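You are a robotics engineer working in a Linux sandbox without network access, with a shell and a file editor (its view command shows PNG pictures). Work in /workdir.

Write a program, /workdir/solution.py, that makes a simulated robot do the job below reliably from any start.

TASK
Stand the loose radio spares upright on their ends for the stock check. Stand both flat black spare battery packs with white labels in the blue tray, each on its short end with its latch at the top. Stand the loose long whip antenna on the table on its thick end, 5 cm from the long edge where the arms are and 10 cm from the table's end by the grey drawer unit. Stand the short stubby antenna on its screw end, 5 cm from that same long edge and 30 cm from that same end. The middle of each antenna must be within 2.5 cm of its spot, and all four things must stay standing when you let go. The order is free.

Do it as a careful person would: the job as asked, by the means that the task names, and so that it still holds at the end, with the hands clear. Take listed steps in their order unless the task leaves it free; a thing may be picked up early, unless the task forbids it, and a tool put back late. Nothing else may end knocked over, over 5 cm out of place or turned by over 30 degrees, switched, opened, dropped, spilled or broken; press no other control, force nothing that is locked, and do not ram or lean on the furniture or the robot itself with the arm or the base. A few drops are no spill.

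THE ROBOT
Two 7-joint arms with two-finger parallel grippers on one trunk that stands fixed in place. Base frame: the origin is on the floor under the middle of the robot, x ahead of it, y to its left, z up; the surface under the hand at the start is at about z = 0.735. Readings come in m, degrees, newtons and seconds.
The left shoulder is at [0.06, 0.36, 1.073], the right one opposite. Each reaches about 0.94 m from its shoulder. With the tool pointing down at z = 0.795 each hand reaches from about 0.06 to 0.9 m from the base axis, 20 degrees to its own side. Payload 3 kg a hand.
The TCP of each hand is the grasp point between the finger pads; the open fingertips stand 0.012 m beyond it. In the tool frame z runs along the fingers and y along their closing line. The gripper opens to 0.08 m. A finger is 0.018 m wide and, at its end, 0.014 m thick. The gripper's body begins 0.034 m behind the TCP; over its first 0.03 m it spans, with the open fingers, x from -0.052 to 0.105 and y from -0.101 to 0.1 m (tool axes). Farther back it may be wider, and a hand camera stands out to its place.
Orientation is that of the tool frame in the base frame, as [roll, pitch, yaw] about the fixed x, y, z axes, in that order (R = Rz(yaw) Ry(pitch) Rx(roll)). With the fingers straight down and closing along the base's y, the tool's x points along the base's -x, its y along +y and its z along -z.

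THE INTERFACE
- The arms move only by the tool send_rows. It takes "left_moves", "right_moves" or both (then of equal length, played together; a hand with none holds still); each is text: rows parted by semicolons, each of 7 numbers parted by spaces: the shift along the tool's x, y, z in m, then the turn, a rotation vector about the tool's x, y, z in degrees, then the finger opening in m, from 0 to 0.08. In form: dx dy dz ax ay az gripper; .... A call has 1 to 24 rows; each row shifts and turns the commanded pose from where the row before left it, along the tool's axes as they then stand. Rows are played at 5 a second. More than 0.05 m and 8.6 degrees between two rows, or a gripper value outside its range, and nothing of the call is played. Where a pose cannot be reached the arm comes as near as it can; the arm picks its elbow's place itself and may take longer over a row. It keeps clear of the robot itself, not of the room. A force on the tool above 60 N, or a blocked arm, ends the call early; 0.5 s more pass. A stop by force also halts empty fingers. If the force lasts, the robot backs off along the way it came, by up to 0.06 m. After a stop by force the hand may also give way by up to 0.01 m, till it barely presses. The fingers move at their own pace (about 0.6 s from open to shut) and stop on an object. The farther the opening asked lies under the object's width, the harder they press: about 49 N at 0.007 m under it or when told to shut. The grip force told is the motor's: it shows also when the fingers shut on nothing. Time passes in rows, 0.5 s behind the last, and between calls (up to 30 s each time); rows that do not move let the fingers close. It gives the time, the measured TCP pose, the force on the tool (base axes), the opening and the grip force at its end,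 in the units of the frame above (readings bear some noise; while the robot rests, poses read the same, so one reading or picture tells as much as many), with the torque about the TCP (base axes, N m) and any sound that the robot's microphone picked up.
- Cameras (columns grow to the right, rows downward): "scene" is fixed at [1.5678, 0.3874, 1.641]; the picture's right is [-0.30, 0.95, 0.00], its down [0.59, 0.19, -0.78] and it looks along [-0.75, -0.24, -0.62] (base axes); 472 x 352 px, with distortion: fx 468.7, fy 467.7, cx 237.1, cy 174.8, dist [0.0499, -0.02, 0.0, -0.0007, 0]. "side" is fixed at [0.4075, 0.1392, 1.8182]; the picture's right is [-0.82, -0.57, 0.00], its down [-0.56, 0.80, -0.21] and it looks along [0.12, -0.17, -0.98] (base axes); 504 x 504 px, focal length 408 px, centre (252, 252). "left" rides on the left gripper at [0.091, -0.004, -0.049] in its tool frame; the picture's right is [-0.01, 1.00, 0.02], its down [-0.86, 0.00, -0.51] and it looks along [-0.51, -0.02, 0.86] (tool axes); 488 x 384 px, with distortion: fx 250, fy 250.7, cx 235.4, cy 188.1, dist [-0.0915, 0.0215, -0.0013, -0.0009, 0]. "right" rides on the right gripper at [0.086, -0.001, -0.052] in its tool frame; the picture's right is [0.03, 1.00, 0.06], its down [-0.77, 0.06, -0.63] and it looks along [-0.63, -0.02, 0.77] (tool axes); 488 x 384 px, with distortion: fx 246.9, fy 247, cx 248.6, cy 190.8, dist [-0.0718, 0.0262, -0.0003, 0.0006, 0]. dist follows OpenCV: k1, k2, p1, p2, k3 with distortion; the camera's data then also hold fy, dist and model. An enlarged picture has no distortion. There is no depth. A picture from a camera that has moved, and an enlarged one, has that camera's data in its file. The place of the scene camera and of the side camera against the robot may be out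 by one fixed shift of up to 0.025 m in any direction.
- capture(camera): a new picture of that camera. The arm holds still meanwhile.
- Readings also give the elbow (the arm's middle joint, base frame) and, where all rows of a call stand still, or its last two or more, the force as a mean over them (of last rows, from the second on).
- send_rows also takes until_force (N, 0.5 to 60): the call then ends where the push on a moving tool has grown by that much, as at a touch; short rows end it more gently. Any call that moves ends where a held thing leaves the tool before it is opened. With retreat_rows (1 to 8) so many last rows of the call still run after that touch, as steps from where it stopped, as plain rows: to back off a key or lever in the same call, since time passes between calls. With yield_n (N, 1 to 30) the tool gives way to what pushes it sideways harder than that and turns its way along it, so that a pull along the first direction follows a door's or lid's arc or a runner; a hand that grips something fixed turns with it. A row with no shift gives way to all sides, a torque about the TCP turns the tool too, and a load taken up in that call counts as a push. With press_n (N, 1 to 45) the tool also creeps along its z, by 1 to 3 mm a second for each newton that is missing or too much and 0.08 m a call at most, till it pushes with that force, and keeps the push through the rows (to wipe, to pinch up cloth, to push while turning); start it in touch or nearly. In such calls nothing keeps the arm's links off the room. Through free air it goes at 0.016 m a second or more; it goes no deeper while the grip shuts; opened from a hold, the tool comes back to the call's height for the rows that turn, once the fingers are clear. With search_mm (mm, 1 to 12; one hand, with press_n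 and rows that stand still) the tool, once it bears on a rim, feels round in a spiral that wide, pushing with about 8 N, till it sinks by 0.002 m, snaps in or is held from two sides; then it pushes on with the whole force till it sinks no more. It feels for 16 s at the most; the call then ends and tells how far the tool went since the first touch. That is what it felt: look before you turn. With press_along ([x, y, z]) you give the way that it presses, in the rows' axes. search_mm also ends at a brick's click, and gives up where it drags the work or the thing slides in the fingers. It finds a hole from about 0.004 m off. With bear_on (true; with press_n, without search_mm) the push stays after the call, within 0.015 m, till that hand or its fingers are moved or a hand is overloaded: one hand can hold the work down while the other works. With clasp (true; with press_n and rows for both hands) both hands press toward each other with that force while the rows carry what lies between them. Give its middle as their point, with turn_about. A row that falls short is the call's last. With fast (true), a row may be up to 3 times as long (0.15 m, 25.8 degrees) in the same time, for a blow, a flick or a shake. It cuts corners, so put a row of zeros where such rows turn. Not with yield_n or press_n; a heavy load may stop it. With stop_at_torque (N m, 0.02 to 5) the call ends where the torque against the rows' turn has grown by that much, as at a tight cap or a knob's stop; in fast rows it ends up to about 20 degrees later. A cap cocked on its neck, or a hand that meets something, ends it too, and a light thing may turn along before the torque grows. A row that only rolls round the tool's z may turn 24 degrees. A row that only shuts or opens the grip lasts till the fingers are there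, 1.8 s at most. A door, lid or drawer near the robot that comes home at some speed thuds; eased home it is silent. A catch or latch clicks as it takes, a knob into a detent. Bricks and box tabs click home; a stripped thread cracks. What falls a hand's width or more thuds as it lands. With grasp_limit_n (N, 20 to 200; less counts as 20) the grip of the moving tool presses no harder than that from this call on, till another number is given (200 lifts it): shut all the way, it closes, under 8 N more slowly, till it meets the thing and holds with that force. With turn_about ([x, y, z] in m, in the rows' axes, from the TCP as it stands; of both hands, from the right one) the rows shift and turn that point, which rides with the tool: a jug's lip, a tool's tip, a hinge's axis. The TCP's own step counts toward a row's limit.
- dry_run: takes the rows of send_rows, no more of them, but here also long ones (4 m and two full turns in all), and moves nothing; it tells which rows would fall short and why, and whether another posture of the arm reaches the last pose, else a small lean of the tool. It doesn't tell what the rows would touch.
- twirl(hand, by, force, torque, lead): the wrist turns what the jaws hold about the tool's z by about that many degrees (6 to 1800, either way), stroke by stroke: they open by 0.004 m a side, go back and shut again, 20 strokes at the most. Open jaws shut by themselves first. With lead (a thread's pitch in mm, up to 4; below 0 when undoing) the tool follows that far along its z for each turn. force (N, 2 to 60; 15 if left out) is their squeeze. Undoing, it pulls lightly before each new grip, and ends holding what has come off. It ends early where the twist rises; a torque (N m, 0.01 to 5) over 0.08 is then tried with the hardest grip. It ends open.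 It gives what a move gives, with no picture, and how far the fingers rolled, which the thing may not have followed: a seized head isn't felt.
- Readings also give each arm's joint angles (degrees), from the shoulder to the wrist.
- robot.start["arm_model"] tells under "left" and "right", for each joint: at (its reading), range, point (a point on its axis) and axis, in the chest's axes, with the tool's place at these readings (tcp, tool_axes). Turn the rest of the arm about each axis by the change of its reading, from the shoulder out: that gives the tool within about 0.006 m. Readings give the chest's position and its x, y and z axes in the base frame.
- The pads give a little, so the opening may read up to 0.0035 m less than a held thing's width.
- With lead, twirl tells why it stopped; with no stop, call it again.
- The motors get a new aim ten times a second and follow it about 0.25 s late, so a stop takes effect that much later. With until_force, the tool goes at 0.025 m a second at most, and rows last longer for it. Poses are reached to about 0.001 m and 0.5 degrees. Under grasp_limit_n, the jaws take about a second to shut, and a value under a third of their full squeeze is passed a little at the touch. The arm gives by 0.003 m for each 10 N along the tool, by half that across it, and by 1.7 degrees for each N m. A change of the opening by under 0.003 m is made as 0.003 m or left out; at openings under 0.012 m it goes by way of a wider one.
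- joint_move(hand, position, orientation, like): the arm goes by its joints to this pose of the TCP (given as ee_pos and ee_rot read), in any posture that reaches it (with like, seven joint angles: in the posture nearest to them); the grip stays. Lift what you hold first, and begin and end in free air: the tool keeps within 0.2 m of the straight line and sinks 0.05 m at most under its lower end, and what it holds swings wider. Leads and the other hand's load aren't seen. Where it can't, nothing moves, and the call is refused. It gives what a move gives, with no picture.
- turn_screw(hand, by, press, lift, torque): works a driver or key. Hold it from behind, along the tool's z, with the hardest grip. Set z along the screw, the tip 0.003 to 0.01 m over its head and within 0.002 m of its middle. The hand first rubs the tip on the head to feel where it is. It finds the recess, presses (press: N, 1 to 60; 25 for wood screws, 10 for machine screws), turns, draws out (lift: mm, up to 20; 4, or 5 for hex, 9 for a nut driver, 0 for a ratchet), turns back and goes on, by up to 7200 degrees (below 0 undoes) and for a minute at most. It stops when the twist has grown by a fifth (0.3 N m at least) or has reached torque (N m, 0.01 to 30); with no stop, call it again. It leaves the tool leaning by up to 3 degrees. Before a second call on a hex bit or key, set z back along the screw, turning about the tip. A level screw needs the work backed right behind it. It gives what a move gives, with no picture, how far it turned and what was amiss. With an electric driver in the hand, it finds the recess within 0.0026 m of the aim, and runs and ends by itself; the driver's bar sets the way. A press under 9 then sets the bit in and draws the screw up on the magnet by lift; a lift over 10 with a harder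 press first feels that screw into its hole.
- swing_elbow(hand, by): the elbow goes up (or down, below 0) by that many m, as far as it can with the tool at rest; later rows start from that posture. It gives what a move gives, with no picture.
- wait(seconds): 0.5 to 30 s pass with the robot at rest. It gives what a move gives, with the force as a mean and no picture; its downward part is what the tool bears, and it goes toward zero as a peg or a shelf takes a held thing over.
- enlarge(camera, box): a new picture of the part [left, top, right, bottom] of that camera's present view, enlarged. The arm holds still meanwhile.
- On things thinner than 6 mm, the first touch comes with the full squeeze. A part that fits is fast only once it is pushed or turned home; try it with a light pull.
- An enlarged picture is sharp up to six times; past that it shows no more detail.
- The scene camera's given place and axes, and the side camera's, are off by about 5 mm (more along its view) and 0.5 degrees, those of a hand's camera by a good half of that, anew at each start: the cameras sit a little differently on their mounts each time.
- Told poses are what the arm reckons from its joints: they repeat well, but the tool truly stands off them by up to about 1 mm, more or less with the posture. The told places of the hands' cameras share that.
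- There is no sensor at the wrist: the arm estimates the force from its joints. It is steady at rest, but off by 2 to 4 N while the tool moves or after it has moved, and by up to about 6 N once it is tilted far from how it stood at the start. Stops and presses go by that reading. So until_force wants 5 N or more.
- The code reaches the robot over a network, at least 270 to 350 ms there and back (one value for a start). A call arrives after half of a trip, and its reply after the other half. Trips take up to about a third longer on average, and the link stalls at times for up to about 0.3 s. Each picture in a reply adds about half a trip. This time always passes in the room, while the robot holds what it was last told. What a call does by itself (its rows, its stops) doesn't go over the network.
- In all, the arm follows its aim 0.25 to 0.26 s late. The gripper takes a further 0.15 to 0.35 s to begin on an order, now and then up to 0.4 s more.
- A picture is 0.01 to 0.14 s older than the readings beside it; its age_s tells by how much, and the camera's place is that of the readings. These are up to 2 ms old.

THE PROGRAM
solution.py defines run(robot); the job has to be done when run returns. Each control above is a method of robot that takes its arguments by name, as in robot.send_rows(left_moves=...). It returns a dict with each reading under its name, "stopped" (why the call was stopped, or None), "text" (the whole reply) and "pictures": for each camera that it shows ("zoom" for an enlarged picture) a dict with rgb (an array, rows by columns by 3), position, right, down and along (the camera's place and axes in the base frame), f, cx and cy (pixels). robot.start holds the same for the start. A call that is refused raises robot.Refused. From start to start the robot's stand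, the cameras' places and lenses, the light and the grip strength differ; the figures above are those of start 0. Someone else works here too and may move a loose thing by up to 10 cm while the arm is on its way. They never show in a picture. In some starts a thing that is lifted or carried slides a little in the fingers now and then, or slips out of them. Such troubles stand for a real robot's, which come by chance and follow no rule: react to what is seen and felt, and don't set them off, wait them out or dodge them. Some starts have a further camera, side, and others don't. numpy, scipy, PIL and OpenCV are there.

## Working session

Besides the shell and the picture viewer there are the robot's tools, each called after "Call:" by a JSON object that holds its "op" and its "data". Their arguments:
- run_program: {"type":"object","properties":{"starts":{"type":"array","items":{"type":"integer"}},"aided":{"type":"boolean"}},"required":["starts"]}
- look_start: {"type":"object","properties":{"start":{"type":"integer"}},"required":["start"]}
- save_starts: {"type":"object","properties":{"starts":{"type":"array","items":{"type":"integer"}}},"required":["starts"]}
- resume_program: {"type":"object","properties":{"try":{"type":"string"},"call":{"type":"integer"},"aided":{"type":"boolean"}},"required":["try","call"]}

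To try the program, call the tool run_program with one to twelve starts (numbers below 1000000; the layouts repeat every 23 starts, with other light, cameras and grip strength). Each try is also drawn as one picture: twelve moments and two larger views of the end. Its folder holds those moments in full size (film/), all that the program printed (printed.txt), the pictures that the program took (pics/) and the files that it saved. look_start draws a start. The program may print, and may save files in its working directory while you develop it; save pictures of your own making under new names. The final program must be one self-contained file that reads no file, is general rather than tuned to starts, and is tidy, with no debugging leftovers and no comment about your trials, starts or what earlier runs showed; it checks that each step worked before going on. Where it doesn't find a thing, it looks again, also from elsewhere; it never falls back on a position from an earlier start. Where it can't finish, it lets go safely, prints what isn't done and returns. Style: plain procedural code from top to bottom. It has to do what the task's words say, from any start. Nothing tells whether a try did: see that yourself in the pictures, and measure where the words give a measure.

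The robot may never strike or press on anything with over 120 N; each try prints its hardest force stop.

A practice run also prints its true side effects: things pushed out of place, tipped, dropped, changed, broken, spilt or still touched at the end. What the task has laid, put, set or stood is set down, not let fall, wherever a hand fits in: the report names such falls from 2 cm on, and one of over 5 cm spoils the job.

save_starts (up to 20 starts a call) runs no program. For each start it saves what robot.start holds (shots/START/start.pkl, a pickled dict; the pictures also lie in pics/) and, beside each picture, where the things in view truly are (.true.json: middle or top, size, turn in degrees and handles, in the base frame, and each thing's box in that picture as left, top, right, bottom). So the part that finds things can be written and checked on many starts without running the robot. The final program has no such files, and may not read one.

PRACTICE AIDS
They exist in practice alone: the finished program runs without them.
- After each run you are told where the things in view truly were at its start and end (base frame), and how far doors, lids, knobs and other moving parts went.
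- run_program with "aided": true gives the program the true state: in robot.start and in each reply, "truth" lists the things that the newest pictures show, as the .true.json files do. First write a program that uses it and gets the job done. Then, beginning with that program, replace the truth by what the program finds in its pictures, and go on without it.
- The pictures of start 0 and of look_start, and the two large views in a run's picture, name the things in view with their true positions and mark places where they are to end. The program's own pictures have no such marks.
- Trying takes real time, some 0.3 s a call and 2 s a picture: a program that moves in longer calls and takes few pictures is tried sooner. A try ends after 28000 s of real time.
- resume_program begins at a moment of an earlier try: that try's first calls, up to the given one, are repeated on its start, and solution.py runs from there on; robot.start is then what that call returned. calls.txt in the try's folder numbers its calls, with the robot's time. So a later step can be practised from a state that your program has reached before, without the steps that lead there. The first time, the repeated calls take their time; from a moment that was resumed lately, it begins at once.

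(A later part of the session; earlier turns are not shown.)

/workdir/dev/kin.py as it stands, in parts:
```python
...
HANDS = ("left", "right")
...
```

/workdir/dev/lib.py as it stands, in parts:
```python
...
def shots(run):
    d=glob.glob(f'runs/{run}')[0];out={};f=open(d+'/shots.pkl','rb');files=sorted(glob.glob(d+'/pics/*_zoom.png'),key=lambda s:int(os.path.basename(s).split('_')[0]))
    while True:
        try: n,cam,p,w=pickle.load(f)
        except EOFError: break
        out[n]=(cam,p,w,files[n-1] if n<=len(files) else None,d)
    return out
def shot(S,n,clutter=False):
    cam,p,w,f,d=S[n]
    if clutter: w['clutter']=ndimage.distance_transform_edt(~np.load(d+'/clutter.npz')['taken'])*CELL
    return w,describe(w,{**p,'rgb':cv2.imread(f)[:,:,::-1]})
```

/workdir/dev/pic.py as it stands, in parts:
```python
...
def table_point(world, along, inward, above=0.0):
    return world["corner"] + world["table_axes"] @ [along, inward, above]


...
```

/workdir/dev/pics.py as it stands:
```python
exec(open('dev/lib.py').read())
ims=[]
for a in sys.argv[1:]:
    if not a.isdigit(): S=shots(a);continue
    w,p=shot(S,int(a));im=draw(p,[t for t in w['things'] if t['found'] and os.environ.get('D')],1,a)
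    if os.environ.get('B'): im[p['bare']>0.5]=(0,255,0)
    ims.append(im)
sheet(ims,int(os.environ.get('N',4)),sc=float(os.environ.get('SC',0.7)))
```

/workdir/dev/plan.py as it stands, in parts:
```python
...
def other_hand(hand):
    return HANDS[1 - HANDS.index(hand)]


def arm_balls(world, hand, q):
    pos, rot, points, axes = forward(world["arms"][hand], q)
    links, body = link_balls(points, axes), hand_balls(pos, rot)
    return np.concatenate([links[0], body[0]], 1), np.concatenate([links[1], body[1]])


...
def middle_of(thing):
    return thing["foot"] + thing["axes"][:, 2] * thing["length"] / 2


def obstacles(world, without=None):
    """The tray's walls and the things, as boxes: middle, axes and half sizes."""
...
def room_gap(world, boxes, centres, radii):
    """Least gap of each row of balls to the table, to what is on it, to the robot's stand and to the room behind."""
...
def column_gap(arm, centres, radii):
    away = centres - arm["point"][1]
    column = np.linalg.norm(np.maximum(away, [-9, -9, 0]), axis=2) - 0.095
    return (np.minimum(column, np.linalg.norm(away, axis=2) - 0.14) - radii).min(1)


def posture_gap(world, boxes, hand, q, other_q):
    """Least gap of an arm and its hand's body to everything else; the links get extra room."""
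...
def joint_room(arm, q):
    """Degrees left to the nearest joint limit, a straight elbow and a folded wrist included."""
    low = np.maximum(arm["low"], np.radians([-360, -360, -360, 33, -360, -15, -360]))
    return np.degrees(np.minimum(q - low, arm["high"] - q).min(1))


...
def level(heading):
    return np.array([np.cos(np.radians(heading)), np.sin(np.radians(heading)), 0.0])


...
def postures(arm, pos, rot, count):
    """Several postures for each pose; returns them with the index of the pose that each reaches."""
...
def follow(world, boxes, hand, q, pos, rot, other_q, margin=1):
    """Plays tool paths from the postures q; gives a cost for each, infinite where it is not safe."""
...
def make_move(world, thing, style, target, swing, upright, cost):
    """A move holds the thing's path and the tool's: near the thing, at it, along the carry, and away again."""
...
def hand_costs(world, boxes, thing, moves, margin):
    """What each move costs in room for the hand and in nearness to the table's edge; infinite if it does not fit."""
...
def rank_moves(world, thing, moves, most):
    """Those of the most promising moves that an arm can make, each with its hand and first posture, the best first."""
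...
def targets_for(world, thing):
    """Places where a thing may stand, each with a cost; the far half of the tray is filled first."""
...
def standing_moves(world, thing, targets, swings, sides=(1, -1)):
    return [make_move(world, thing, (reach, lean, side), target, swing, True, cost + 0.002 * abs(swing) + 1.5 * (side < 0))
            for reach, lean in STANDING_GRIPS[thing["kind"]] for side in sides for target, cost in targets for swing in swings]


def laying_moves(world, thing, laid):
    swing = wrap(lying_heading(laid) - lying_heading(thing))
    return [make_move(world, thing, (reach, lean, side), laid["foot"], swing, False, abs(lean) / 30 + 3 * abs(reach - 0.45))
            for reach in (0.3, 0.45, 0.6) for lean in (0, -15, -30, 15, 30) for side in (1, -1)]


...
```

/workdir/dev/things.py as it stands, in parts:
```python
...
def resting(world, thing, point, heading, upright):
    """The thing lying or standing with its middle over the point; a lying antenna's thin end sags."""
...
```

Call:
{"op": "run_program", "data": {"starts": [0,2,12,18,22]}}

```text
start 0: the program ran to its end; ended at 600 s after 335 calls; force stops 0; side effects: none; picture: runs/011_start0/film.png
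truly, at the start (base frame, m): whip antenna middle [0.469, -0.227, 0.741], turned -49.0 degrees; long table front strip top [0.819, 0.162, 0.735], turned -139.0 degrees; stubby antenna middle [0.613, -0.135, 0.742], turned -139.0 degrees; spare battery middle [0.771, 0.005, 0.742], turned -139.0 degrees; spares tray floor top [0.842, 0.242, 0.738], turned -49.0 degrees; spare battery middle [0.702, -0.069, 0.742], turned -139.0 degrees; desk charger middle [0.698, -0.247, 0.767], turned -139.0 degrees; charger lead plug middle [0.678, -0.38, 0.741], turned -136.0 degrees; spares tray middle [0.842, 0.242, 0.747], turned -49.0 degrees; spare battery three latch middle [0.73, -0.101, 0.737], turned to -0.0 degrees (shut 0.0, open 25.0); charger lead plug middle [0.814, -0.219, 0.804], turned -139.0 degrees; spare battery one latch middle [0.798, -0.027, 0.737], turned to -0.0 degrees (shut 0.0, open 25.0); desk charger middle [0.796, -0.161, 0.767], turned -139.0 degrees; erase key middle [0.875, -0.018, 0.768], slid to -0.0 (shut 0.0, open 0.002); radio twenty-one emergency button middle [0.72, -0.558, 0.877], slid to -0.0 (shut 0.0, open 0.002); load key middle [0.91, 0.012, 0.768], slid to -0.0 (shut 0.0, open 0.002)
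truly, at the end (base frame, m): whip antenna middle [0.333, -0.157, 0.846], turned -130.0 degrees; long table front strip top [0.819, 0.162, 0.735], turned -139.0 degrees; stubby antenna middle [0.483, -0.023, 0.783], turned -95.0 degrees; spare battery middle [0.782, 0.197, 0.775], turned -24.0 degrees; spares tray floor top [0.842, 0.242, 0.738], turned -49.0 degrees; spare battery middle [0.861, 0.289, 0.775], turned -145.0 degrees; whip antenna middle [0.74, -0.558, 0.987], turned -139.0 degrees; radio twenty-one volume knob middle [0.695, -0.594, 0.883], turned to 0.0 degrees (shut 0.0, open 240.0); radio twenty-one channel knob middle [0.713, -0.575, 0.885], turned to 0.0 degrees (shut 0.0, open 200.0)
truly, parts that move: spare battery three latch turns from 0 (shut) to 25 (open) degrees: -0 at the start, -0 to -0 on the way, -0 at the end; spare battery one latch turns from 0 (shut) to 25 (open) degrees: -0 at the start, -0 to -0 on the way, -0 at the end; erase key slides from 0 (shut) to 2 (open) mm: -0 at the start, -0 to -0 on the way, -0 at the end; radio twenty-one emergency button slides from 0 (shut) to 2 (open) mm: -0 at the start, -0 to -0 on the way, -0 at the end; load key slides from 0 (shut) to 2 (open) mm: -0 at the start, -0 to -0 on the way, -0 at the end; radio twenty-one channel knob turns from 0 (shut) to 200 (open) degrees: 0 at the start, 0 to 0 on the way, 0 at the end; radio twenty-one volume knob turns from 0 (shut) to 240 (open) degrees: 0 at the start, 0 to 0 on the way, 0 at the end; read key slides from 0 (shut) to 2 (open) mm: -0 at the start, -0 to -0 on the way, -0 at the end

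start 2: the program ran to its end; ended at 984 s after 539 calls; force stops 0; side effects: none; picture: runs/011_start2/film.png
truly, at the start (base frame, m): whip antenna middle [0.419, -0.228, 0.74], turned -50.0 degrees; long table front strip top [0.773, 0.156, 0.734], turned -140.0 degrees; stubby antenna middle [0.564, -0.139, 0.742], turned -140.0 degrees; spare battery middle [0.723, -0.001, 0.742], turned -140.0 degrees; spares tray floor top [0.797, 0.235, 0.737], turned -50.0 degrees; spare battery middle [0.653, -0.074, 0.742], turned -140.0 degrees; desk charger middle [0.647, -0.252, 0.766], turned -140.0 degrees; charger lead plug middle [0.764, -0.226, 0.803], turned -140.0 degrees; charger lead plug middle [0.582, -0.343, 0.74], turned -147.0 degrees; desk charger middle [0.746, -0.168, 0.766], turned -140.0 degrees; charger lead middle [0.69, -0.412, 0.742]; spare battery three latch middle [0.681, -0.106, 0.736], turned to -0.0 degrees (shut 0.0, open 25.0); charger lead middle [0.84, -0.266, 0.774]; whip antenna middle [0.686, -0.563, 0.987], turned -140.0 degrees; right mains adaptor middle [0.813, -0.447, 0.8], turned -140.0 degrees; radio twenty-one channel knob middle [0.658, -0.58, 0.885], turned to 0.0 degrees (shut 0.0, open 200.0)
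truly, at the end (base frame, m): whip antenna middle [0.279, -0.155, 0.845], turned -135.0 degrees; long table front strip top [0.773, 0.156, 0.734], turned -140.0 degrees; stubby antenna middle [0.435, -0.024, 0.783], turned -72.0 degrees; spare battery middle [0.682, 0.088, 0.742], turned -140.0 degrees; spares tray floor top [0.797, 0.235, 0.737], turned -50.0 degrees; spare battery middle [0.818, 0.288, 0.774], turned -150.0 degrees; whip antenna middle [0.686, -0.563, 0.987], turned -140.0 degrees; radio twenty-one volume knob middle [0.64, -0.599, 0.883], turned to 0.0 degrees (shut 0.0, open 240.0); radio twenty-one channel knob middle [0.658, -0.58, 0.885], turned to 0.0 degrees (shut 0.0, open 200.0); radio twenty-one talk button middle [0.642, -0.597, 0.817], slid to -0.0 (shut 0.0, open 0.002)
truly, parts that move: spare battery three latch turns from 0 (shut) to 25 (open) degrees: -0 at the start, -0 to -0 on the way, -0 at the end; radio twenty-one channel knob turns from 0 (shut) to 200 (open) degrees: 0 at the start, 0 to 0 on the way, 0 at the end; spare battery one latch turns from 0 (shut) to 25 (open) degrees: -0 at the start, -0 to -0 on the way, -0 at the end; radio twenty-one volume knob turns from 0 (shut) to 240 (open) degrees: 0 at the start, 0 to 0 on the way, 0 at the end; erase key slides from 0 (shut) to 2 (open) mm: -0 at the start, -0 to -0 on the way, -0 at the end; load key slides from 0 (shut) to 2 (open) mm: -0 at the start, -0 to -0 on the way, -0 at the end; read key slides from 0 (shut) to 2 (open) mm: -0 at the start, -0 to -0 on the way, -0 at the end; storage key slides from 0 (shut) to 2 (open) mm: -0 at the start, -0 to -0 on the way, -0 at the end
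Not done: a battery pack is not seen standing in its place.

start 12: the program ran to its end; ended at 622 s after 340 calls; force stops 0; side effects: none; picture: runs/011_start12/film.png
truly, at the start (base frame, m): whip antenna middle [0.438, 0.105, 0.718], turned -7.0 degrees; long table front strip top [0.434, 0.616, 0.712], turned -97.0 degrees; stubby antenna middle [0.482, 0.266, 0.719], turned -97.0 degrees; spare battery middle [0.503, 0.47, 0.719], turned -97.0 degrees; spares tray floor top [0.399, 0.689, 0.715], turned -7.0 degrees; spare battery middle [0.502, 0.372, 0.719], turned -97.0 degrees; charger lead plug middle [0.624, 0.155, 0.717], turned -90.0 degrees; radio twenty-one emergency button middle [0.838, 0.031, 0.851], slid to -0.0 (shut 0.0, open 0.001); radio twenty-one channel knob middle [0.843, 0.014, 0.859], turned to 0.0 degrees (shut 0.0, open 200.0); radio twenty-one volume knob middle [0.843, -0.012, 0.857], turned to 0.0 degrees (shut 0.0, open 240.0); whip antenna middle [0.852, 0.044, 0.959], turned -97.0 degrees; desk charger middle [0.616, 0.241, 0.743], turned -97.0 degrees; radio twenty-one talk button middle [0.844, -0.01, 0.793], slid to -0.0 (shut 0.0, open 0.001); radio middle [0.854, 0.014, 0.781], turned -97.0 degrees; spare battery one latch middle [0.545, 0.465, 0.714], turned to -0.0 degrees (shut 0.0, open 25.0); spare battery three latch middle [0.543, 0.367, 0.714], turned to -0.0 degrees (shut 0.0, open 25.0)
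truly, at the end (base frame, m): whip antenna middle [0.295, 0.072, 0.82], turned -43.0 degrees; long table front strip top [0.434, 0.616, 0.712], turned -97.0 degrees; stubby antenna middle [0.317, 0.27, 0.759], turned -37.0 degrees; spare battery middle [0.478, 0.422, 0.726], turned -79.0 degrees; spares tray floor top [0.399, 0.689, 0.715], turned -7.0 degrees; spare battery middle [0.505, 0.361, 0.719], turned -89.0 degrees
truly, parts that move: radio twenty-one emergency button slides from 0 (shut) to 1 (open) mm: -0 at the start, -0 to -0 on the way, -0 at the end; radio twenty-one channel knob turns from 0 (shut) to 200 (open) degrees: 0 at the start, 0 to 0 on the way, 0 at the end; radio twenty-one volume knob turns from 0 (shut) to 240 (open) degrees: 0 at the start, 0 to 0 on the way, 0 at the end; radio twenty-one talk button slides from 0 (shut) to 1 (open) mm: -0 at the start, -0 to -0 on the way, -0 at the end; spare battery one latch turns from 0 (shut) to 25 (open) degrees: -0 at the start, -0 to -0 on the way, -0 at the end; spare battery three latch turns from 0 (shut) to 25 (open) degrees: -0 at the start, -0 to -0 on the way, -0 at the end; erase key slides from 0 (shut) to 2 (open) mm: -0 at the start, -0 to -0 on the way, -0 at the end; load key slides from 0 (shut) to 2 (open) mm: -0 at the start, -0 to -0 on the way, -0 at the end
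Not done: a battery pack is not seen standing in its place.
Not done: a battery pack is not seen standing in its place.

start 18: the program ran to its end; ended at 611 s after 370 calls; force stops 0; side effects: none; picture: runs/011_start18/film.png
truly, at the start (base frame, m): whip antenna middle [0.425, 0.116, 0.741], turned -5.0 degrees; long table front strip top [0.411, 0.639, 0.735], turned -95.0 degrees; stubby antenna middle [0.466, 0.282, 0.743], turned -95.0 degrees; spare battery middle [0.484, 0.492, 0.742], turned -95.0 degrees; spares tray floor top [0.372, 0.713, 0.738], turned -5.0 degrees; spare battery middle [0.484, 0.391, 0.742], turned -95.0 degrees; radio twenty-one volume knob middle [0.842, 0.005, 0.883], turned to 0.0 degrees (shut 0.0, open 240.0); erase key middle [0.575, 0.547, 0.768], slid to -0.0 (shut 0.0, open 0.002); whip antenna middle [0.849, 0.063, 0.986], turned -95.0 degrees; spare battery one latch middle [0.526, 0.488, 0.737], turned to -0.0 degrees (shut 0.0, open 25.0); load key middle [0.58, 0.593, 0.768], slid to -0.0 (shut 0.0, open 0.002); radio twenty-one talk button middle [0.842, 0.008, 0.818], slid to -0.0 (shut 0.0, open 0.002); radio middle [0.852, 0.033, 0.805], turned -95.0 degrees; read key middle [0.584, 0.639, 0.768], slid to -0.0 (shut 0.0, open 0.002); spare battery three latch middle [0.526, 0.387, 0.737], turned to -0.0 degrees (shut 0.0, open 25.0); charger lead plug middle [0.692, 0.212, 0.741], turned -123.0 degrees
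truly, at the end (base frame, m): whip antenna middle [0.277, 0.076, 0.845], turned -63.0 degrees; long table front strip top [0.411, 0.639, 0.735], turned -95.0 degrees; stubby antenna middle [0.466, 0.282, 0.743], turned -95.0 degrees; spare battery middle [0.364, 0.796, 0.775], turned -90.0 degrees; spares tray floor top [0.372, 0.713, 0.738], turned -5.0 degrees; spare battery middle [0.344, 0.642, 0.775], turned -120.0 degrees; spare battery three latch middle [0.348, 0.64, 0.817], turned to -0.0 degrees (shut 0.0, open 25.0)
truly, parts that move: radio twenty-one volume knob turns from 0 (shut) to 240 (open) degrees: 0 at the start, 0 to 0 on the way, 0 at the end; erase key slides from 0 (shut) to 2 (open) mm: -0 at the start, -0 to -0 on the way, -0 at the end; spare battery one latch turns from 0 (shut) to 25 (open) degrees: -0 at the start, -0 to -0 on the way, -0 at the end; load key slides from 0 (shut) to 2 (open) mm: -0 at the start, -0 to -0 on the way, -0 at the end; radio twenty-one talk button slides from 0 (shut) to 2 (open) mm: -0 at the start, -0 to -0 on the way, -0 at the end; read key slides from 0 (shut) to 2 (open) mm: -0 at the start, -0 to -0 on the way, -0 at the end; spare battery three latch turns from 0 (shut) to 25 (open) degrees: -0 at the start, -0 to -0 on the way, -0 at the end; power bar switch turns from -10 (shut) to 10 (open) degrees: 10 at the start, 10 to 10 on the way, 10 at the end
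Not done: the stubby antenna is not seen standing in its place.

start 22: the program ran to its end; ended at 600 s after 357 calls; force stops 0; side effects: none; picture: runs/011_start22/film.png
truly, at the start (base frame, m): whip antenna middle [0.505, -0.135, 0.758], turned -45.0 degrees; long table front strip top [0.833, 0.289, 0.751], turned -135.0 degrees; stubby antenna middle [0.645, -0.03, 0.759], turned -135.0 degrees; spare battery middle [0.795, 0.124, 0.759], turned -135.0 degrees; spares tray floor top [0.85, 0.373, 0.754], turned -45.0 degrees; spare battery middle [0.731, 0.044, 0.759], turned -135.0 degrees; desk charger middle [0.681, -0.139, 0.784], turned -99.0 degrees; charger lead plug middle [0.857, -0.101, 0.822], turned -135.0 degrees; charger lead plug middle [0.762, -0.279, 0.757], turned -106.0 degrees; spare battery three latch middle [0.762, 0.014, 0.754], turned to -0.0 degrees (shut 0.0, open 25.0); desk charger middle [0.834, -0.043, 0.784], turned -135.0 degrees; charger lead middle [0.868, -0.291, 0.76]; charger lead middle [0.939, -0.135, 0.792]; whip antenna middle [0.808, -0.453, 1.01], turned -135.0 degrees; spare battery one latch middle [0.826, 0.094, 0.754], turned to -0.0 degrees (shut 0.0, open 25.0); right mains adaptor middle [0.927, -0.322, 0.819], turned -135.0 degrees
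truly, at the end (base frame, m): whip antenna middle [0.351, -0.074, 0.865], turned -94.0 degrees; long table front strip top [0.833, 0.289, 0.751], turned -135.0 degrees; stubby antenna middle [0.492, 0.069, 0.801], turned -20.0 degrees; spare battery middle [0.864, 0.421, 0.792], turned -124.0 degrees; spares tray floor top [0.85, 0.373, 0.754], turned -45.0 degrees; spare battery middle [0.777, 0.336, 0.792], turned -130.0 degrees
truly, parts that move: spare battery three latch turns from 0 (shut) to 25 (open) degrees: -0 at the start, -0 to -0 on the way, -0 at the end; spare battery one latch turns from 0 (shut) to 25 (open) degrees: -0 at the start, -0 to -0 on the way, -0 at the end; erase key slides from 0 (shut) to 2 (open) mm: -0 at the start, -0 to -0 on the way, -0 at the end; radio twenty-one volume knob turns from 0 (shut) to 240 (open) degrees: 0 at the start, 0 to 0 on the way, 0 at the end; load key slides from 0 (shut) to 2 (open) mm: -0 at the start, -0 to -0 on the way, -0 at the end; read key slides from 0 (shut) to 2 (open) mm: -0 at the start, -0 to -0 on the way, -0 at the end; storage key slides from 0 (shut) to 2 (open) mm: -0 at the start, -0 to -0 on the way, -0 at the end; charge key slides from 0 (shut) to 2 (open) mm: -0 at the start, -0 to -0 on the way, -0 at the end
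```

```bash
cd /workdir && python3 dev/brief.py '011*'
```

```text
011_start0 survey 
  #7 b@0.43,0.23,90 L0.45/-15/1 lay c0.7 
  #13 b@0.22,0.11,101 L0.78/25/1 UP c1.5 SLIP 
  #20 b@0.22,0.11,96 L0.78/25/1 UP c1.5 blind#26 
  #27 b@0.53,0.22,90 L0.3/0/1 lay c1.2 
  #31 b@0.22,0.11,-20 L0.78/45/1 UP c2.2 SLIP 
  #38 b@0.53,0.10,-6 L0.45/0/-1 lay c0.1 
  #42 b@0.22,0.11,-19 L0.78/45/1 UP c2.2 SLIP 
  #49 b@0.22,0.12,-25 L0.78/45/1 UP c2.3 
  #56 s@0.33,0.22,90 R0.3/0/1 lay c0.6 SLIP 
  #60 s@0.43,0.16,69 R0.55/30/1 UP c1.6 side(-1,-1.4,0.0) 
  #68 w@0.16,0.20,0 L0.45/0/-1 UP c2.1 own(7,0.0,0.1) 
  END t600.1 b(0.788,0.064,t0) b(0.667,0.079,t0) s(0.301,0.048,t0) w(0.100,0.050,t0)
011_start12 survey 
  #7 b@0.51,0.21,90 L0.45/0/1 lay c1.4 SLIP NOPLAN NOPLAN NOPLAN NOPLAN 
  #13 s@0.31,0.21,90 L0.45/0/1 lay c2.2 SLIP 
  #17 s@0.34,0.14,160 R0.7/15/-1 UP c5.1 blind#22 blind#23 obs unseen#27 
  #28 w@0.15,0.19,1 L0.45/0/-1 UP c2.6 SLIP 
  #35 w@0.16,0.18,0 L0.45/0/-1 UP c2.6 obs survey NOPLAN NOPLAN NOPLAN NOPLAN survey NOPLAN NOPLAN NOPLAN NOPLAN survey NOPLAN NOPLAN NOPLAN NOPLAN 
  END t622.3 b(0.467,0.189,t90) b(0.414,0.225,t90) s(0.301,0.049,t0) w(0.101,0.051,t0)
011_start18 survey 
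  #7 b@0.53,0.22,90 L0.45/15/1 lay c2.0 
  #15 b@0.50,0.10,115 L0.62/35/1 UP c1.5 own(3,-3.8,-0.4) blind#22 
  #23 b@0.43,0.23,90 L0.3/0/1 lay c2.7 SLIP 
  #29 b@0.42,0.23,88 L0.45/0/1 lay c2.3 
  #33 b@0.43,0.16,115 L0.78/35/1 UP c2.4 NOPLAN NOPLAN 
  #40 w@0.15,0.20,1 L0.45/0/-1 UP c2.3 own(-7,-0.1,0.2) obs NOROUTE unseen#54 unseen#57 survey NOPLAN NOPLAN unseen#69 unseen#72 survey NOPLAN NOPLAN survey NOPLAN NOPLAN unseen#92 
  END t610.8 b(0.822,0.075,t0) b(0.666,0.066,t0) s(0.323,0.219,t91) w(0.102,0.051,t0)
011_start2 survey 
  #7 b@0.54,0.22,90 L0.3/0/1 lay c0.6 replan NOPLAN NOPLAN 
  #10 b@0.43,0.23,90 L0.45/-15/1 lay c0.8 
  #16 b@0.35,0.10,100 L0.78/25/1 UP c1.5 own(1,3.6,0.2) own(7,-1.9,0.7) NOTOUCH blind#23 NOTOUCH blind#24 NOTOUCH blind#25 GIVEUP LAYBACK 
  #26 b@0.35,0.10,101 L0.62/25/1 UP c1.7 blind#32 
  #35 b@0.71,0.18,-156 t0 L0.78/45/-1 UP c2.1 replan 
  #38 b@0.78,0.10,108 L0.3/-30/-1 lay c3.7 
  #42 b@0.35,0.10,101 L0.62/25/1 UP c1.7 blind#50 
  #53 b@0.71,0.18,-157 t0 L0.78/45/-1 UP c2.1 replan 
  #56 b@0.78,0.10,106 L0.3/-30/-1 lay c3.5 
  #60 b@0.43,0.16,101 L0.62/25/1 UP c1.8 blind#68 
  #71 b@0.81,0.18,1 t0 L0.78/45/-1 UP c3.8 replan 
  #74 s@0.33,0.22,90 L0.45/0/1 lay c0.4 SLIP 
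  #78 s@0.34,0.12,135 L0.55/42/1 UP c2.2 
  #86 w@0.16,0.20,0 L0.45/0/-1 UP c2.1 SLIP 
  #91 w@0.17,0.19,1 L0.45/12/-1 UP c2.1 own(-10,0.0,0.2) obs survey NOPLAN NOPLAN survey NOPLAN NOPLAN survey NOPLAN NOPLAN 
  END t984.1 b(0.566,0.121,t90) b(0.797,0.054,t0) s(0.307,0.050,t0) w(0.103,0.052,t0)
011_start22 survey 
  #7 b@0.55,0.23,90 L0.45/0/1 lay c0.2 
  #11 b@0.22,0.11,105 L0.62/25/1 UP c3.0 SLIP 
  #18 b@0.35,0.11,107 L0.62/25/1 UP c3.0 blind#24 
  #27 b@0.45,0.23,90 L0.45/0/1 lay c0.2 SLIP GIVEUP LAYBACK unseen#33 unseen#36 unseen#38 unseen#41 
  #43 b@0.24,0.12,-5 L0.62/35/1 UP c2.0 blind#49 
  #50 s@0.34,0.23,90 L0.45/0/1 lay c0.5 
  #54 s@0.50,0.10,106 L0.7/30/1 UP c1.2 SLIP 
  #61 s@0.46,0.10,108 L0.55/30/1 UP c1.4 own(2,8.1,0.1) side(-1,-7.3,0.0) 
  #69 w@0.16,0.20,0 L0.45/0/-1 UP c2.2 SLIP 
  #74 w@0.17,0.20,5 L0.33/12/-1 UP c2.3 own(-9,0.0,-0.1) own(7,0.0,-0.1) obs unseen#90 unseen#92 
  END t599.5 b(0.809,0.065,t0) b(0.689,0.063,t0) s(0.302,0.049,t0) w(0.099,0.050,t0)
```

```bash
cd /workdir && N=5 SC=0.62 python3 dev/pics.py '011*t2' 22 23 33 34 35 37 '011*t12' 11 12 22 27 '011*t18' 53 54 56 '011*t22' 32 35 38 43 89 91 92; grep -A14 "pic 21 " runs/011_start2/log.txt | cut -c1-200
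```

```text
 164.4     .pic 21 left x1.5
 164.4     =seen_in_hand left (held grip[0.002 0.008 0.057] lean24.8 yaw-0.7) -> (held grip[0.002 0.008 0.058] lean28.4 yaw-0.5)
 173.8     .stop left [0.795 0.052 0.058] [1.5, 1.8, 1.0] w 0.0592 6  row 17 (left hand): touch; the commanded pose now lies on the row's line, as far along as the tool got
 175.7     .stop left [0.795 0.052 0.058] [1.9, 1.8, 1.1] w 0.0592 6  row 5 (left hand): touch; the commanded pose now lies on the row's line, as far along as the tool got
 175.7     =touch_down left 0.0187 0 -> True
 175.7     .pic 22 left x1.5
 175.7     =seen_in_hand left (held grip[0.002 0.008 0.058] lean28.4 yaw-0.5) -> (held grip[ 0.001 -0.001  0.065] lean26.5 yaw0.2)
 186.7     =touch_down left 0.0182 0 -> False
 186.7     .pic 23 left x1.3
 186.7     =seen_in_hand left (held grip[ 0.001 -0.001  0.065] lean26.5 yaw0.2) -> None
 197.8     =touch_down left 0.0181 0 -> False
 197.8     .pic 24 left x1.3
 197.8     =seen_in_hand left (held grip[ 0.001 -0.001  0.065] lean26.5 yaw0.2) -> None
 208.8     =touch_down left 0.0176 0 -> False
 208.8     .pic 25 left x1.3
```

View /workdir/dev/t.png

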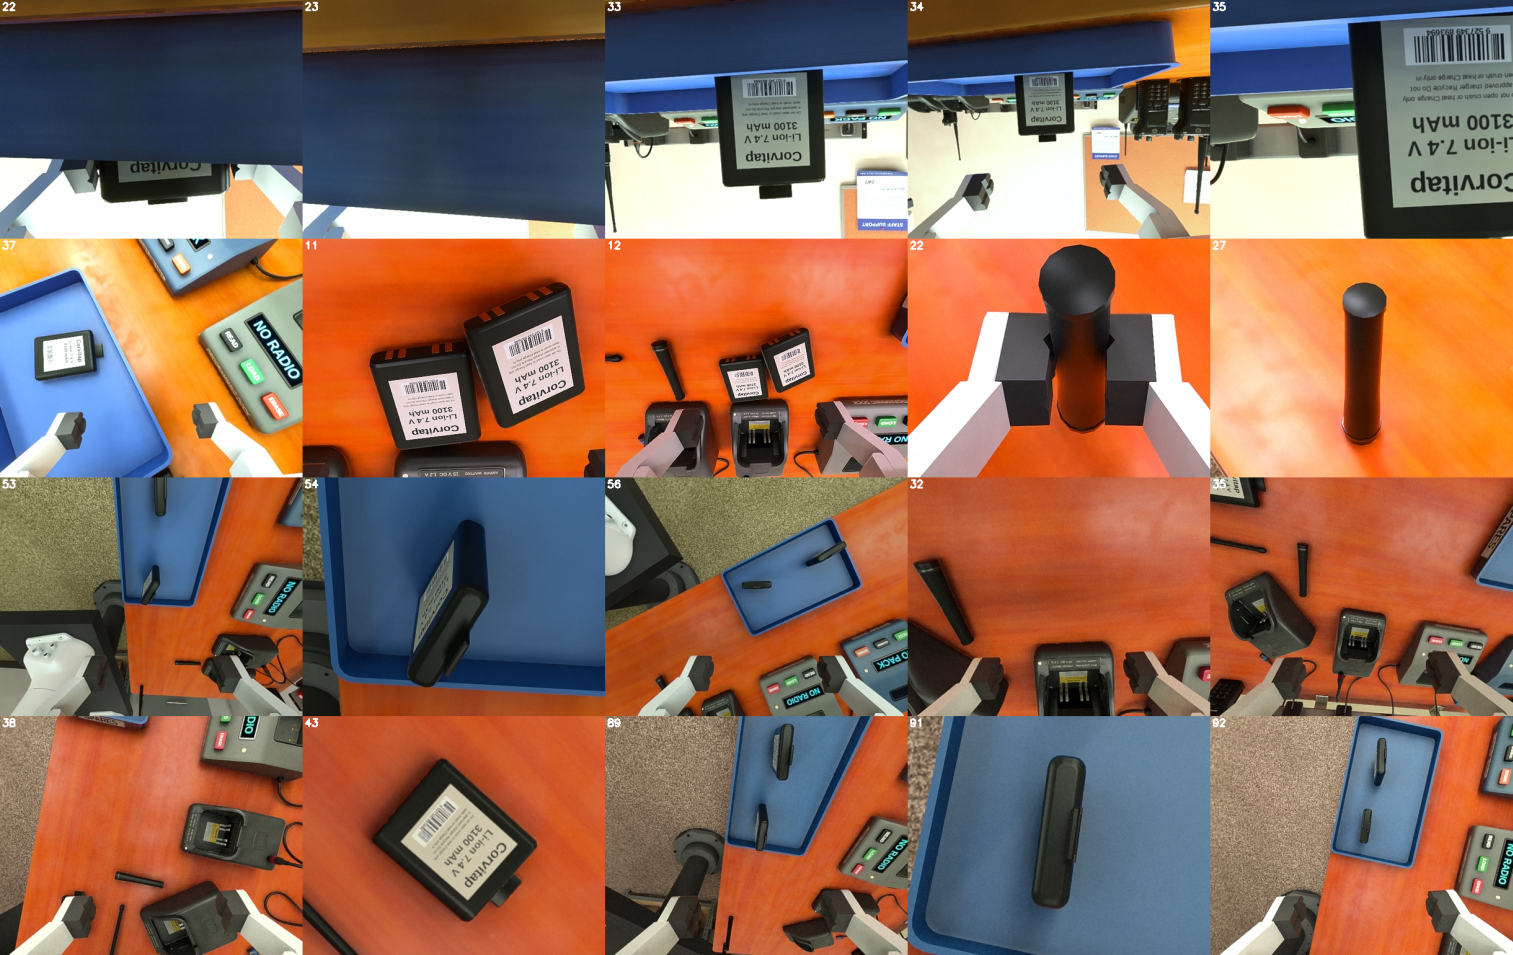

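```bash
cd /workdir && cat > dev/t_np.py <<'E'
exec(open('dev/lib.py').read())
S=shots('011*t18');w,p=shot(S,40,True);th=w['things'][2]
tg=targets_for(w,th);print(tg,[uv for uv in [(middle_of(t)-w['corner'])@w['table_axes'] for t in w['things']]])
boxes=obstacles(w,th)
for hd in range(0,360,30):
    laid=resting(w,th,tg[0][0]+0.05*level(hd),hd,False)
    M=standing_moves(w,laid,tg,[0]);hc=hand_costs(w,boxes,th,M,0.004)
    r=rank_moves(w,th,M,99)
    print(hd,np.isfinite(hc).sum(),[next(((h[0],m['style'],round(float(m['cost']),1)) for m in r if m['hand']==h),None) for h in HANDS])
laid=resting(w,th,table_point(w,0.22,0.11),90,False)
M=laying_moves(w,th,laid);print([(m['style'],round(float(c),1)) for m,c in zip(M,hand_costs(w,boxes,th,M,0.004)) if np.isfinite(c)],[(m['hand'],m['style'],round(float(m['cost']),1)) for m in rank_moves(w,th,M,30)[:2]])
m=standing_moves(w,laid,tg,[0])[12];print(m['style'],m['pos'][-3])
h='right';q,_=postures(w['arms'][h],m['pos'][-3:-2],m['rot'][-3:-2],30);c,r=arm_balls(w,h,q);r=r+0.012*(np.arange(len(r))<10)
for k in np.argsort(-joint_room(w['arms'][h],q))[:6]:
    g=[room_gap(w,boxes,c[k:k+1,j:j+1],r[j])[0] for j in range(len(r))]
    print(np.degrees(q[k]).round(),joint_room(w['arms'][h],q)[k].round(),'room',np.argmin(g),round(min(g),3),'col',column_gap(w['arms']['left'],c,r)[k].round(3),'all',posture_gap(w,boxes,h,q,w['rest']['left'])[k].round(3))
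print(np.degrees([w['arms'][h]['low'],w['arms'][h]['high']]))
E
python3 dev/t_np.py
```

```text
[(array([0.293, 0.277, 0.735]), 0)] [array([0.821, 0.079, 0.041]), array([0.665, 0.066, 0.039]), array([0.318, 0.221, 0.007]), array([0.149, 0.196, 0.006])]
0 2 [None, None]
30 2 [None, None]
60 3 [None, None]
90 4 [None, None]
120 5 [None, None]
150 2 [None, None]
180 0 [None, None]
210 0 [None, None]
240 3 [None, None]
270 3 [None, None]
300 3 [None, None]
330 2 [None, None]
[((0.3, 0, 1), 0.0), ((0.3, -15, 1), 0.0), ((0.3, -15, -1), 0.5), ((0.3, -30, -1), 0.0), ((0.3, 15, 1), 0.0), ((0.45, 0, 1), 0.0), ((0.45, -15, 1), 0.0), ((0.45, -30, -1), 0.0), ((0.6, -15, 1), 0.0), ((0.6, -30, -1), 0.0)] [('right', (0.45, 0, 1), 0.5), ('right', (0.45, 0, 1), 0.5)]
(0.7, 30, 1) [0.293 0.27  0.8  ]
[  70.   40.   -3.  110.  143.   34. -158.] 21.0 room 36 -0.012 col 0.082 all -0.012
[  55.   41.   13.  108.  143.   28. -168.] 21.0 room 36 -0.012 col 0.082 all -0.012
[  54.   41.   14.  108.  143.   28. -168.] 21.0 room 36 -0.012 col 0.082 all -0.012
[  51.   42.   17.  108.  144.   27. -170.] 20.0 room 36 -0.012 col 0.082 all -0.012
[  86.   41.  -19.  111.  144.   39. -149.] 20.0 room 36 -0.012 col 0.082 all -0.012
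[  48.   43.   21.  107.  144.   26. -173.] 20.0 room 36 -0.012 col 0.082 all -0.012
[[-164.  -99. -164.    6. -164.  -33. -209.]
 [ 164.   99.  164.  174.  164.  179.  119.]]
```

```bash
cd /workdir && cat > dev/t_np.py <<'E'
exec(open('dev/lib.py').read())
S=shots('011*t18');w,p=shot(S,40,True);th=w['things'][2]
tg=targets_for(w,th);boxes=obstacles(w,th)
for hd in (60,90,120,240,270):
  laid=resting(w,th,tg[0][0]+0.05*level(hd),hd,False)
  for st in ((0.7,42,1),(0.8,47,1),(0.7,15,-1)):
    m=make_move(w,laid,st,tg[0][0],0,True,0);s=f"{hd} {st} hc{hand_costs(w,boxes,th,[m],0.004)[0]:.1f}"
    for h in HANDS:
      for i in (1,-3,-1):
        q,_=postures(w['arms'][h],m['pos'][i][None],m['rot'][i][None],40)
        if not len(q): s+=' -';continue
        jr=joint_room(w['arms'][h],q);g=posture_gap(w,boxes,h,q,w['rest'][other_hand(h)]);k=np.argmax(np.minimum(jr,1000*g)+0.01*jr)
        s+=f' {h[0]}{i}:{jr[k]:.0f}/{1000*g[k]:.0f}'
      q,ix=postures(w['arms'][h],m['pos'][:1],m['rot'][:1],60)
      c=follow(w,boxes,h,q,m['pos'][None][ix],m['rot'][None][ix],w['rest'][other_hand(h)]);s+=f' => {np.isfinite(c).sum()} {c.min():.1f} |'
    print(s)
E
python3 dev/t_np.py
```

```text
Traceback (most recent call last):
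  File "/workdir/dev/t_np.py", line 15, in <module>
    c=follow(w,boxes,h,q,m['pos'][None][ix],m['rot'][None][ix],w['rest'][other_hand(h)]);s+=f' => {np.isfinite(c).sum()} {c.min():.1f} |'
                                                                                                                          ~~~~~^^
ValueError: zero-size array to reduction operation minimum which has no identity
```

```bash
cd /workdir && sed -i 's/c.min():/c.min(initial=99):/' dev/t_np.py && python3 dev/t_np.py
```

```text
60 (0.7, 42, 1) hc0.4 l1:23/10 l-3:8/11 l-1:7/41 => 0 99.0 | - r-3:12/11 r-1:11/48 => 0 99.0 |
60 (0.8, 47, 1) hc1.4 l1:27/4 l-3:5/28 l-1:5/26 => 0 99.0 | - r-3:20/30 r-1:21/44 => 0 99.0 |
60 (0.7, 15, -1) hc0.1 l1:13/22 l-3:20/23 l-1:23/56 => 0 99.0 | - r-3:2/23 r-1:4/56 => 0 99.0 |
90 (0.7, 42, 1) hc0.8 l1:8/10 l-3:18/11 l-1:20/81 => 0 99.0 | - r-3:35/11 r-1:41/80 => 0 99.0 |
90 (0.8, 47, 1) hc1.9 l1:9/4 l-3:14/30 l-1:16/91 => 0 99.0 | - r-3:40/30 r-1:46/48 => 0 99.0 |
90 (0.7, 15, -1) hc0.6 l1:10/22 l-3:33/23 l-1:39/69 => 0 99.0 | - r-3:22/23 r-1:22/69 => 0 99.0 |
120 (0.7, 42, 1) hc1.2 l1:10/-33 l-3:25/11 l-1:29/77 => 0 99.0 | - r-3:56/11 r-1:60/77 => 0 99.0 |
120 (0.8, 47, 1) hc1.4 l1:7/-36 l-3:21/30 l-1:23/98 => 0 99.0 | - r-3:57/30 r-1:61/98 => 0 99.0 |
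120 (0.7, 15, -1) hc1.1 l1:8/-4 l-3:43/23 l-1:50/69 => 0 99.0 | r1:1/-43 r-3:52/23 r-1:61/69 => 0 99.0 |
240 (0.7, 42, 1) hc1.2 l1:15/11 l-3:13/11 l-1:15/79 => 0 99.0 | r1:22/11 - - => 0 99.0 |
240 (0.8, 47, 1) hc2.1 l1:18/5 l-3:12/30 l-1:13/71 => 0 99.0 | r1:13/5 - - => 0 99.0 |
240 (0.7, 15, -1) hc0.9 l1:9/21 l-3:31/23 l-1:35/69 => 0 99.0 | r1:40/21 - - => 0 99.0 |
270 (0.7, 42, 1) hc0.7 l1:28/10 l-3:3/5 l-1:1/-50 => 0 99.0 | r1:31/10 - - => 0 99.0 |
270 (0.8, 47, 1) hc1.7 l1:32/4 l-3:2/8 - => 0 99.0 | r1:24/4 - - => 0 99.0 |
270 (0.7, 15, -1) hc0.4 l1:15/22 l-3:10/7 l-1:12/12 => 0 99.0 | r1:39/22 - - => 0 99.0 |
```

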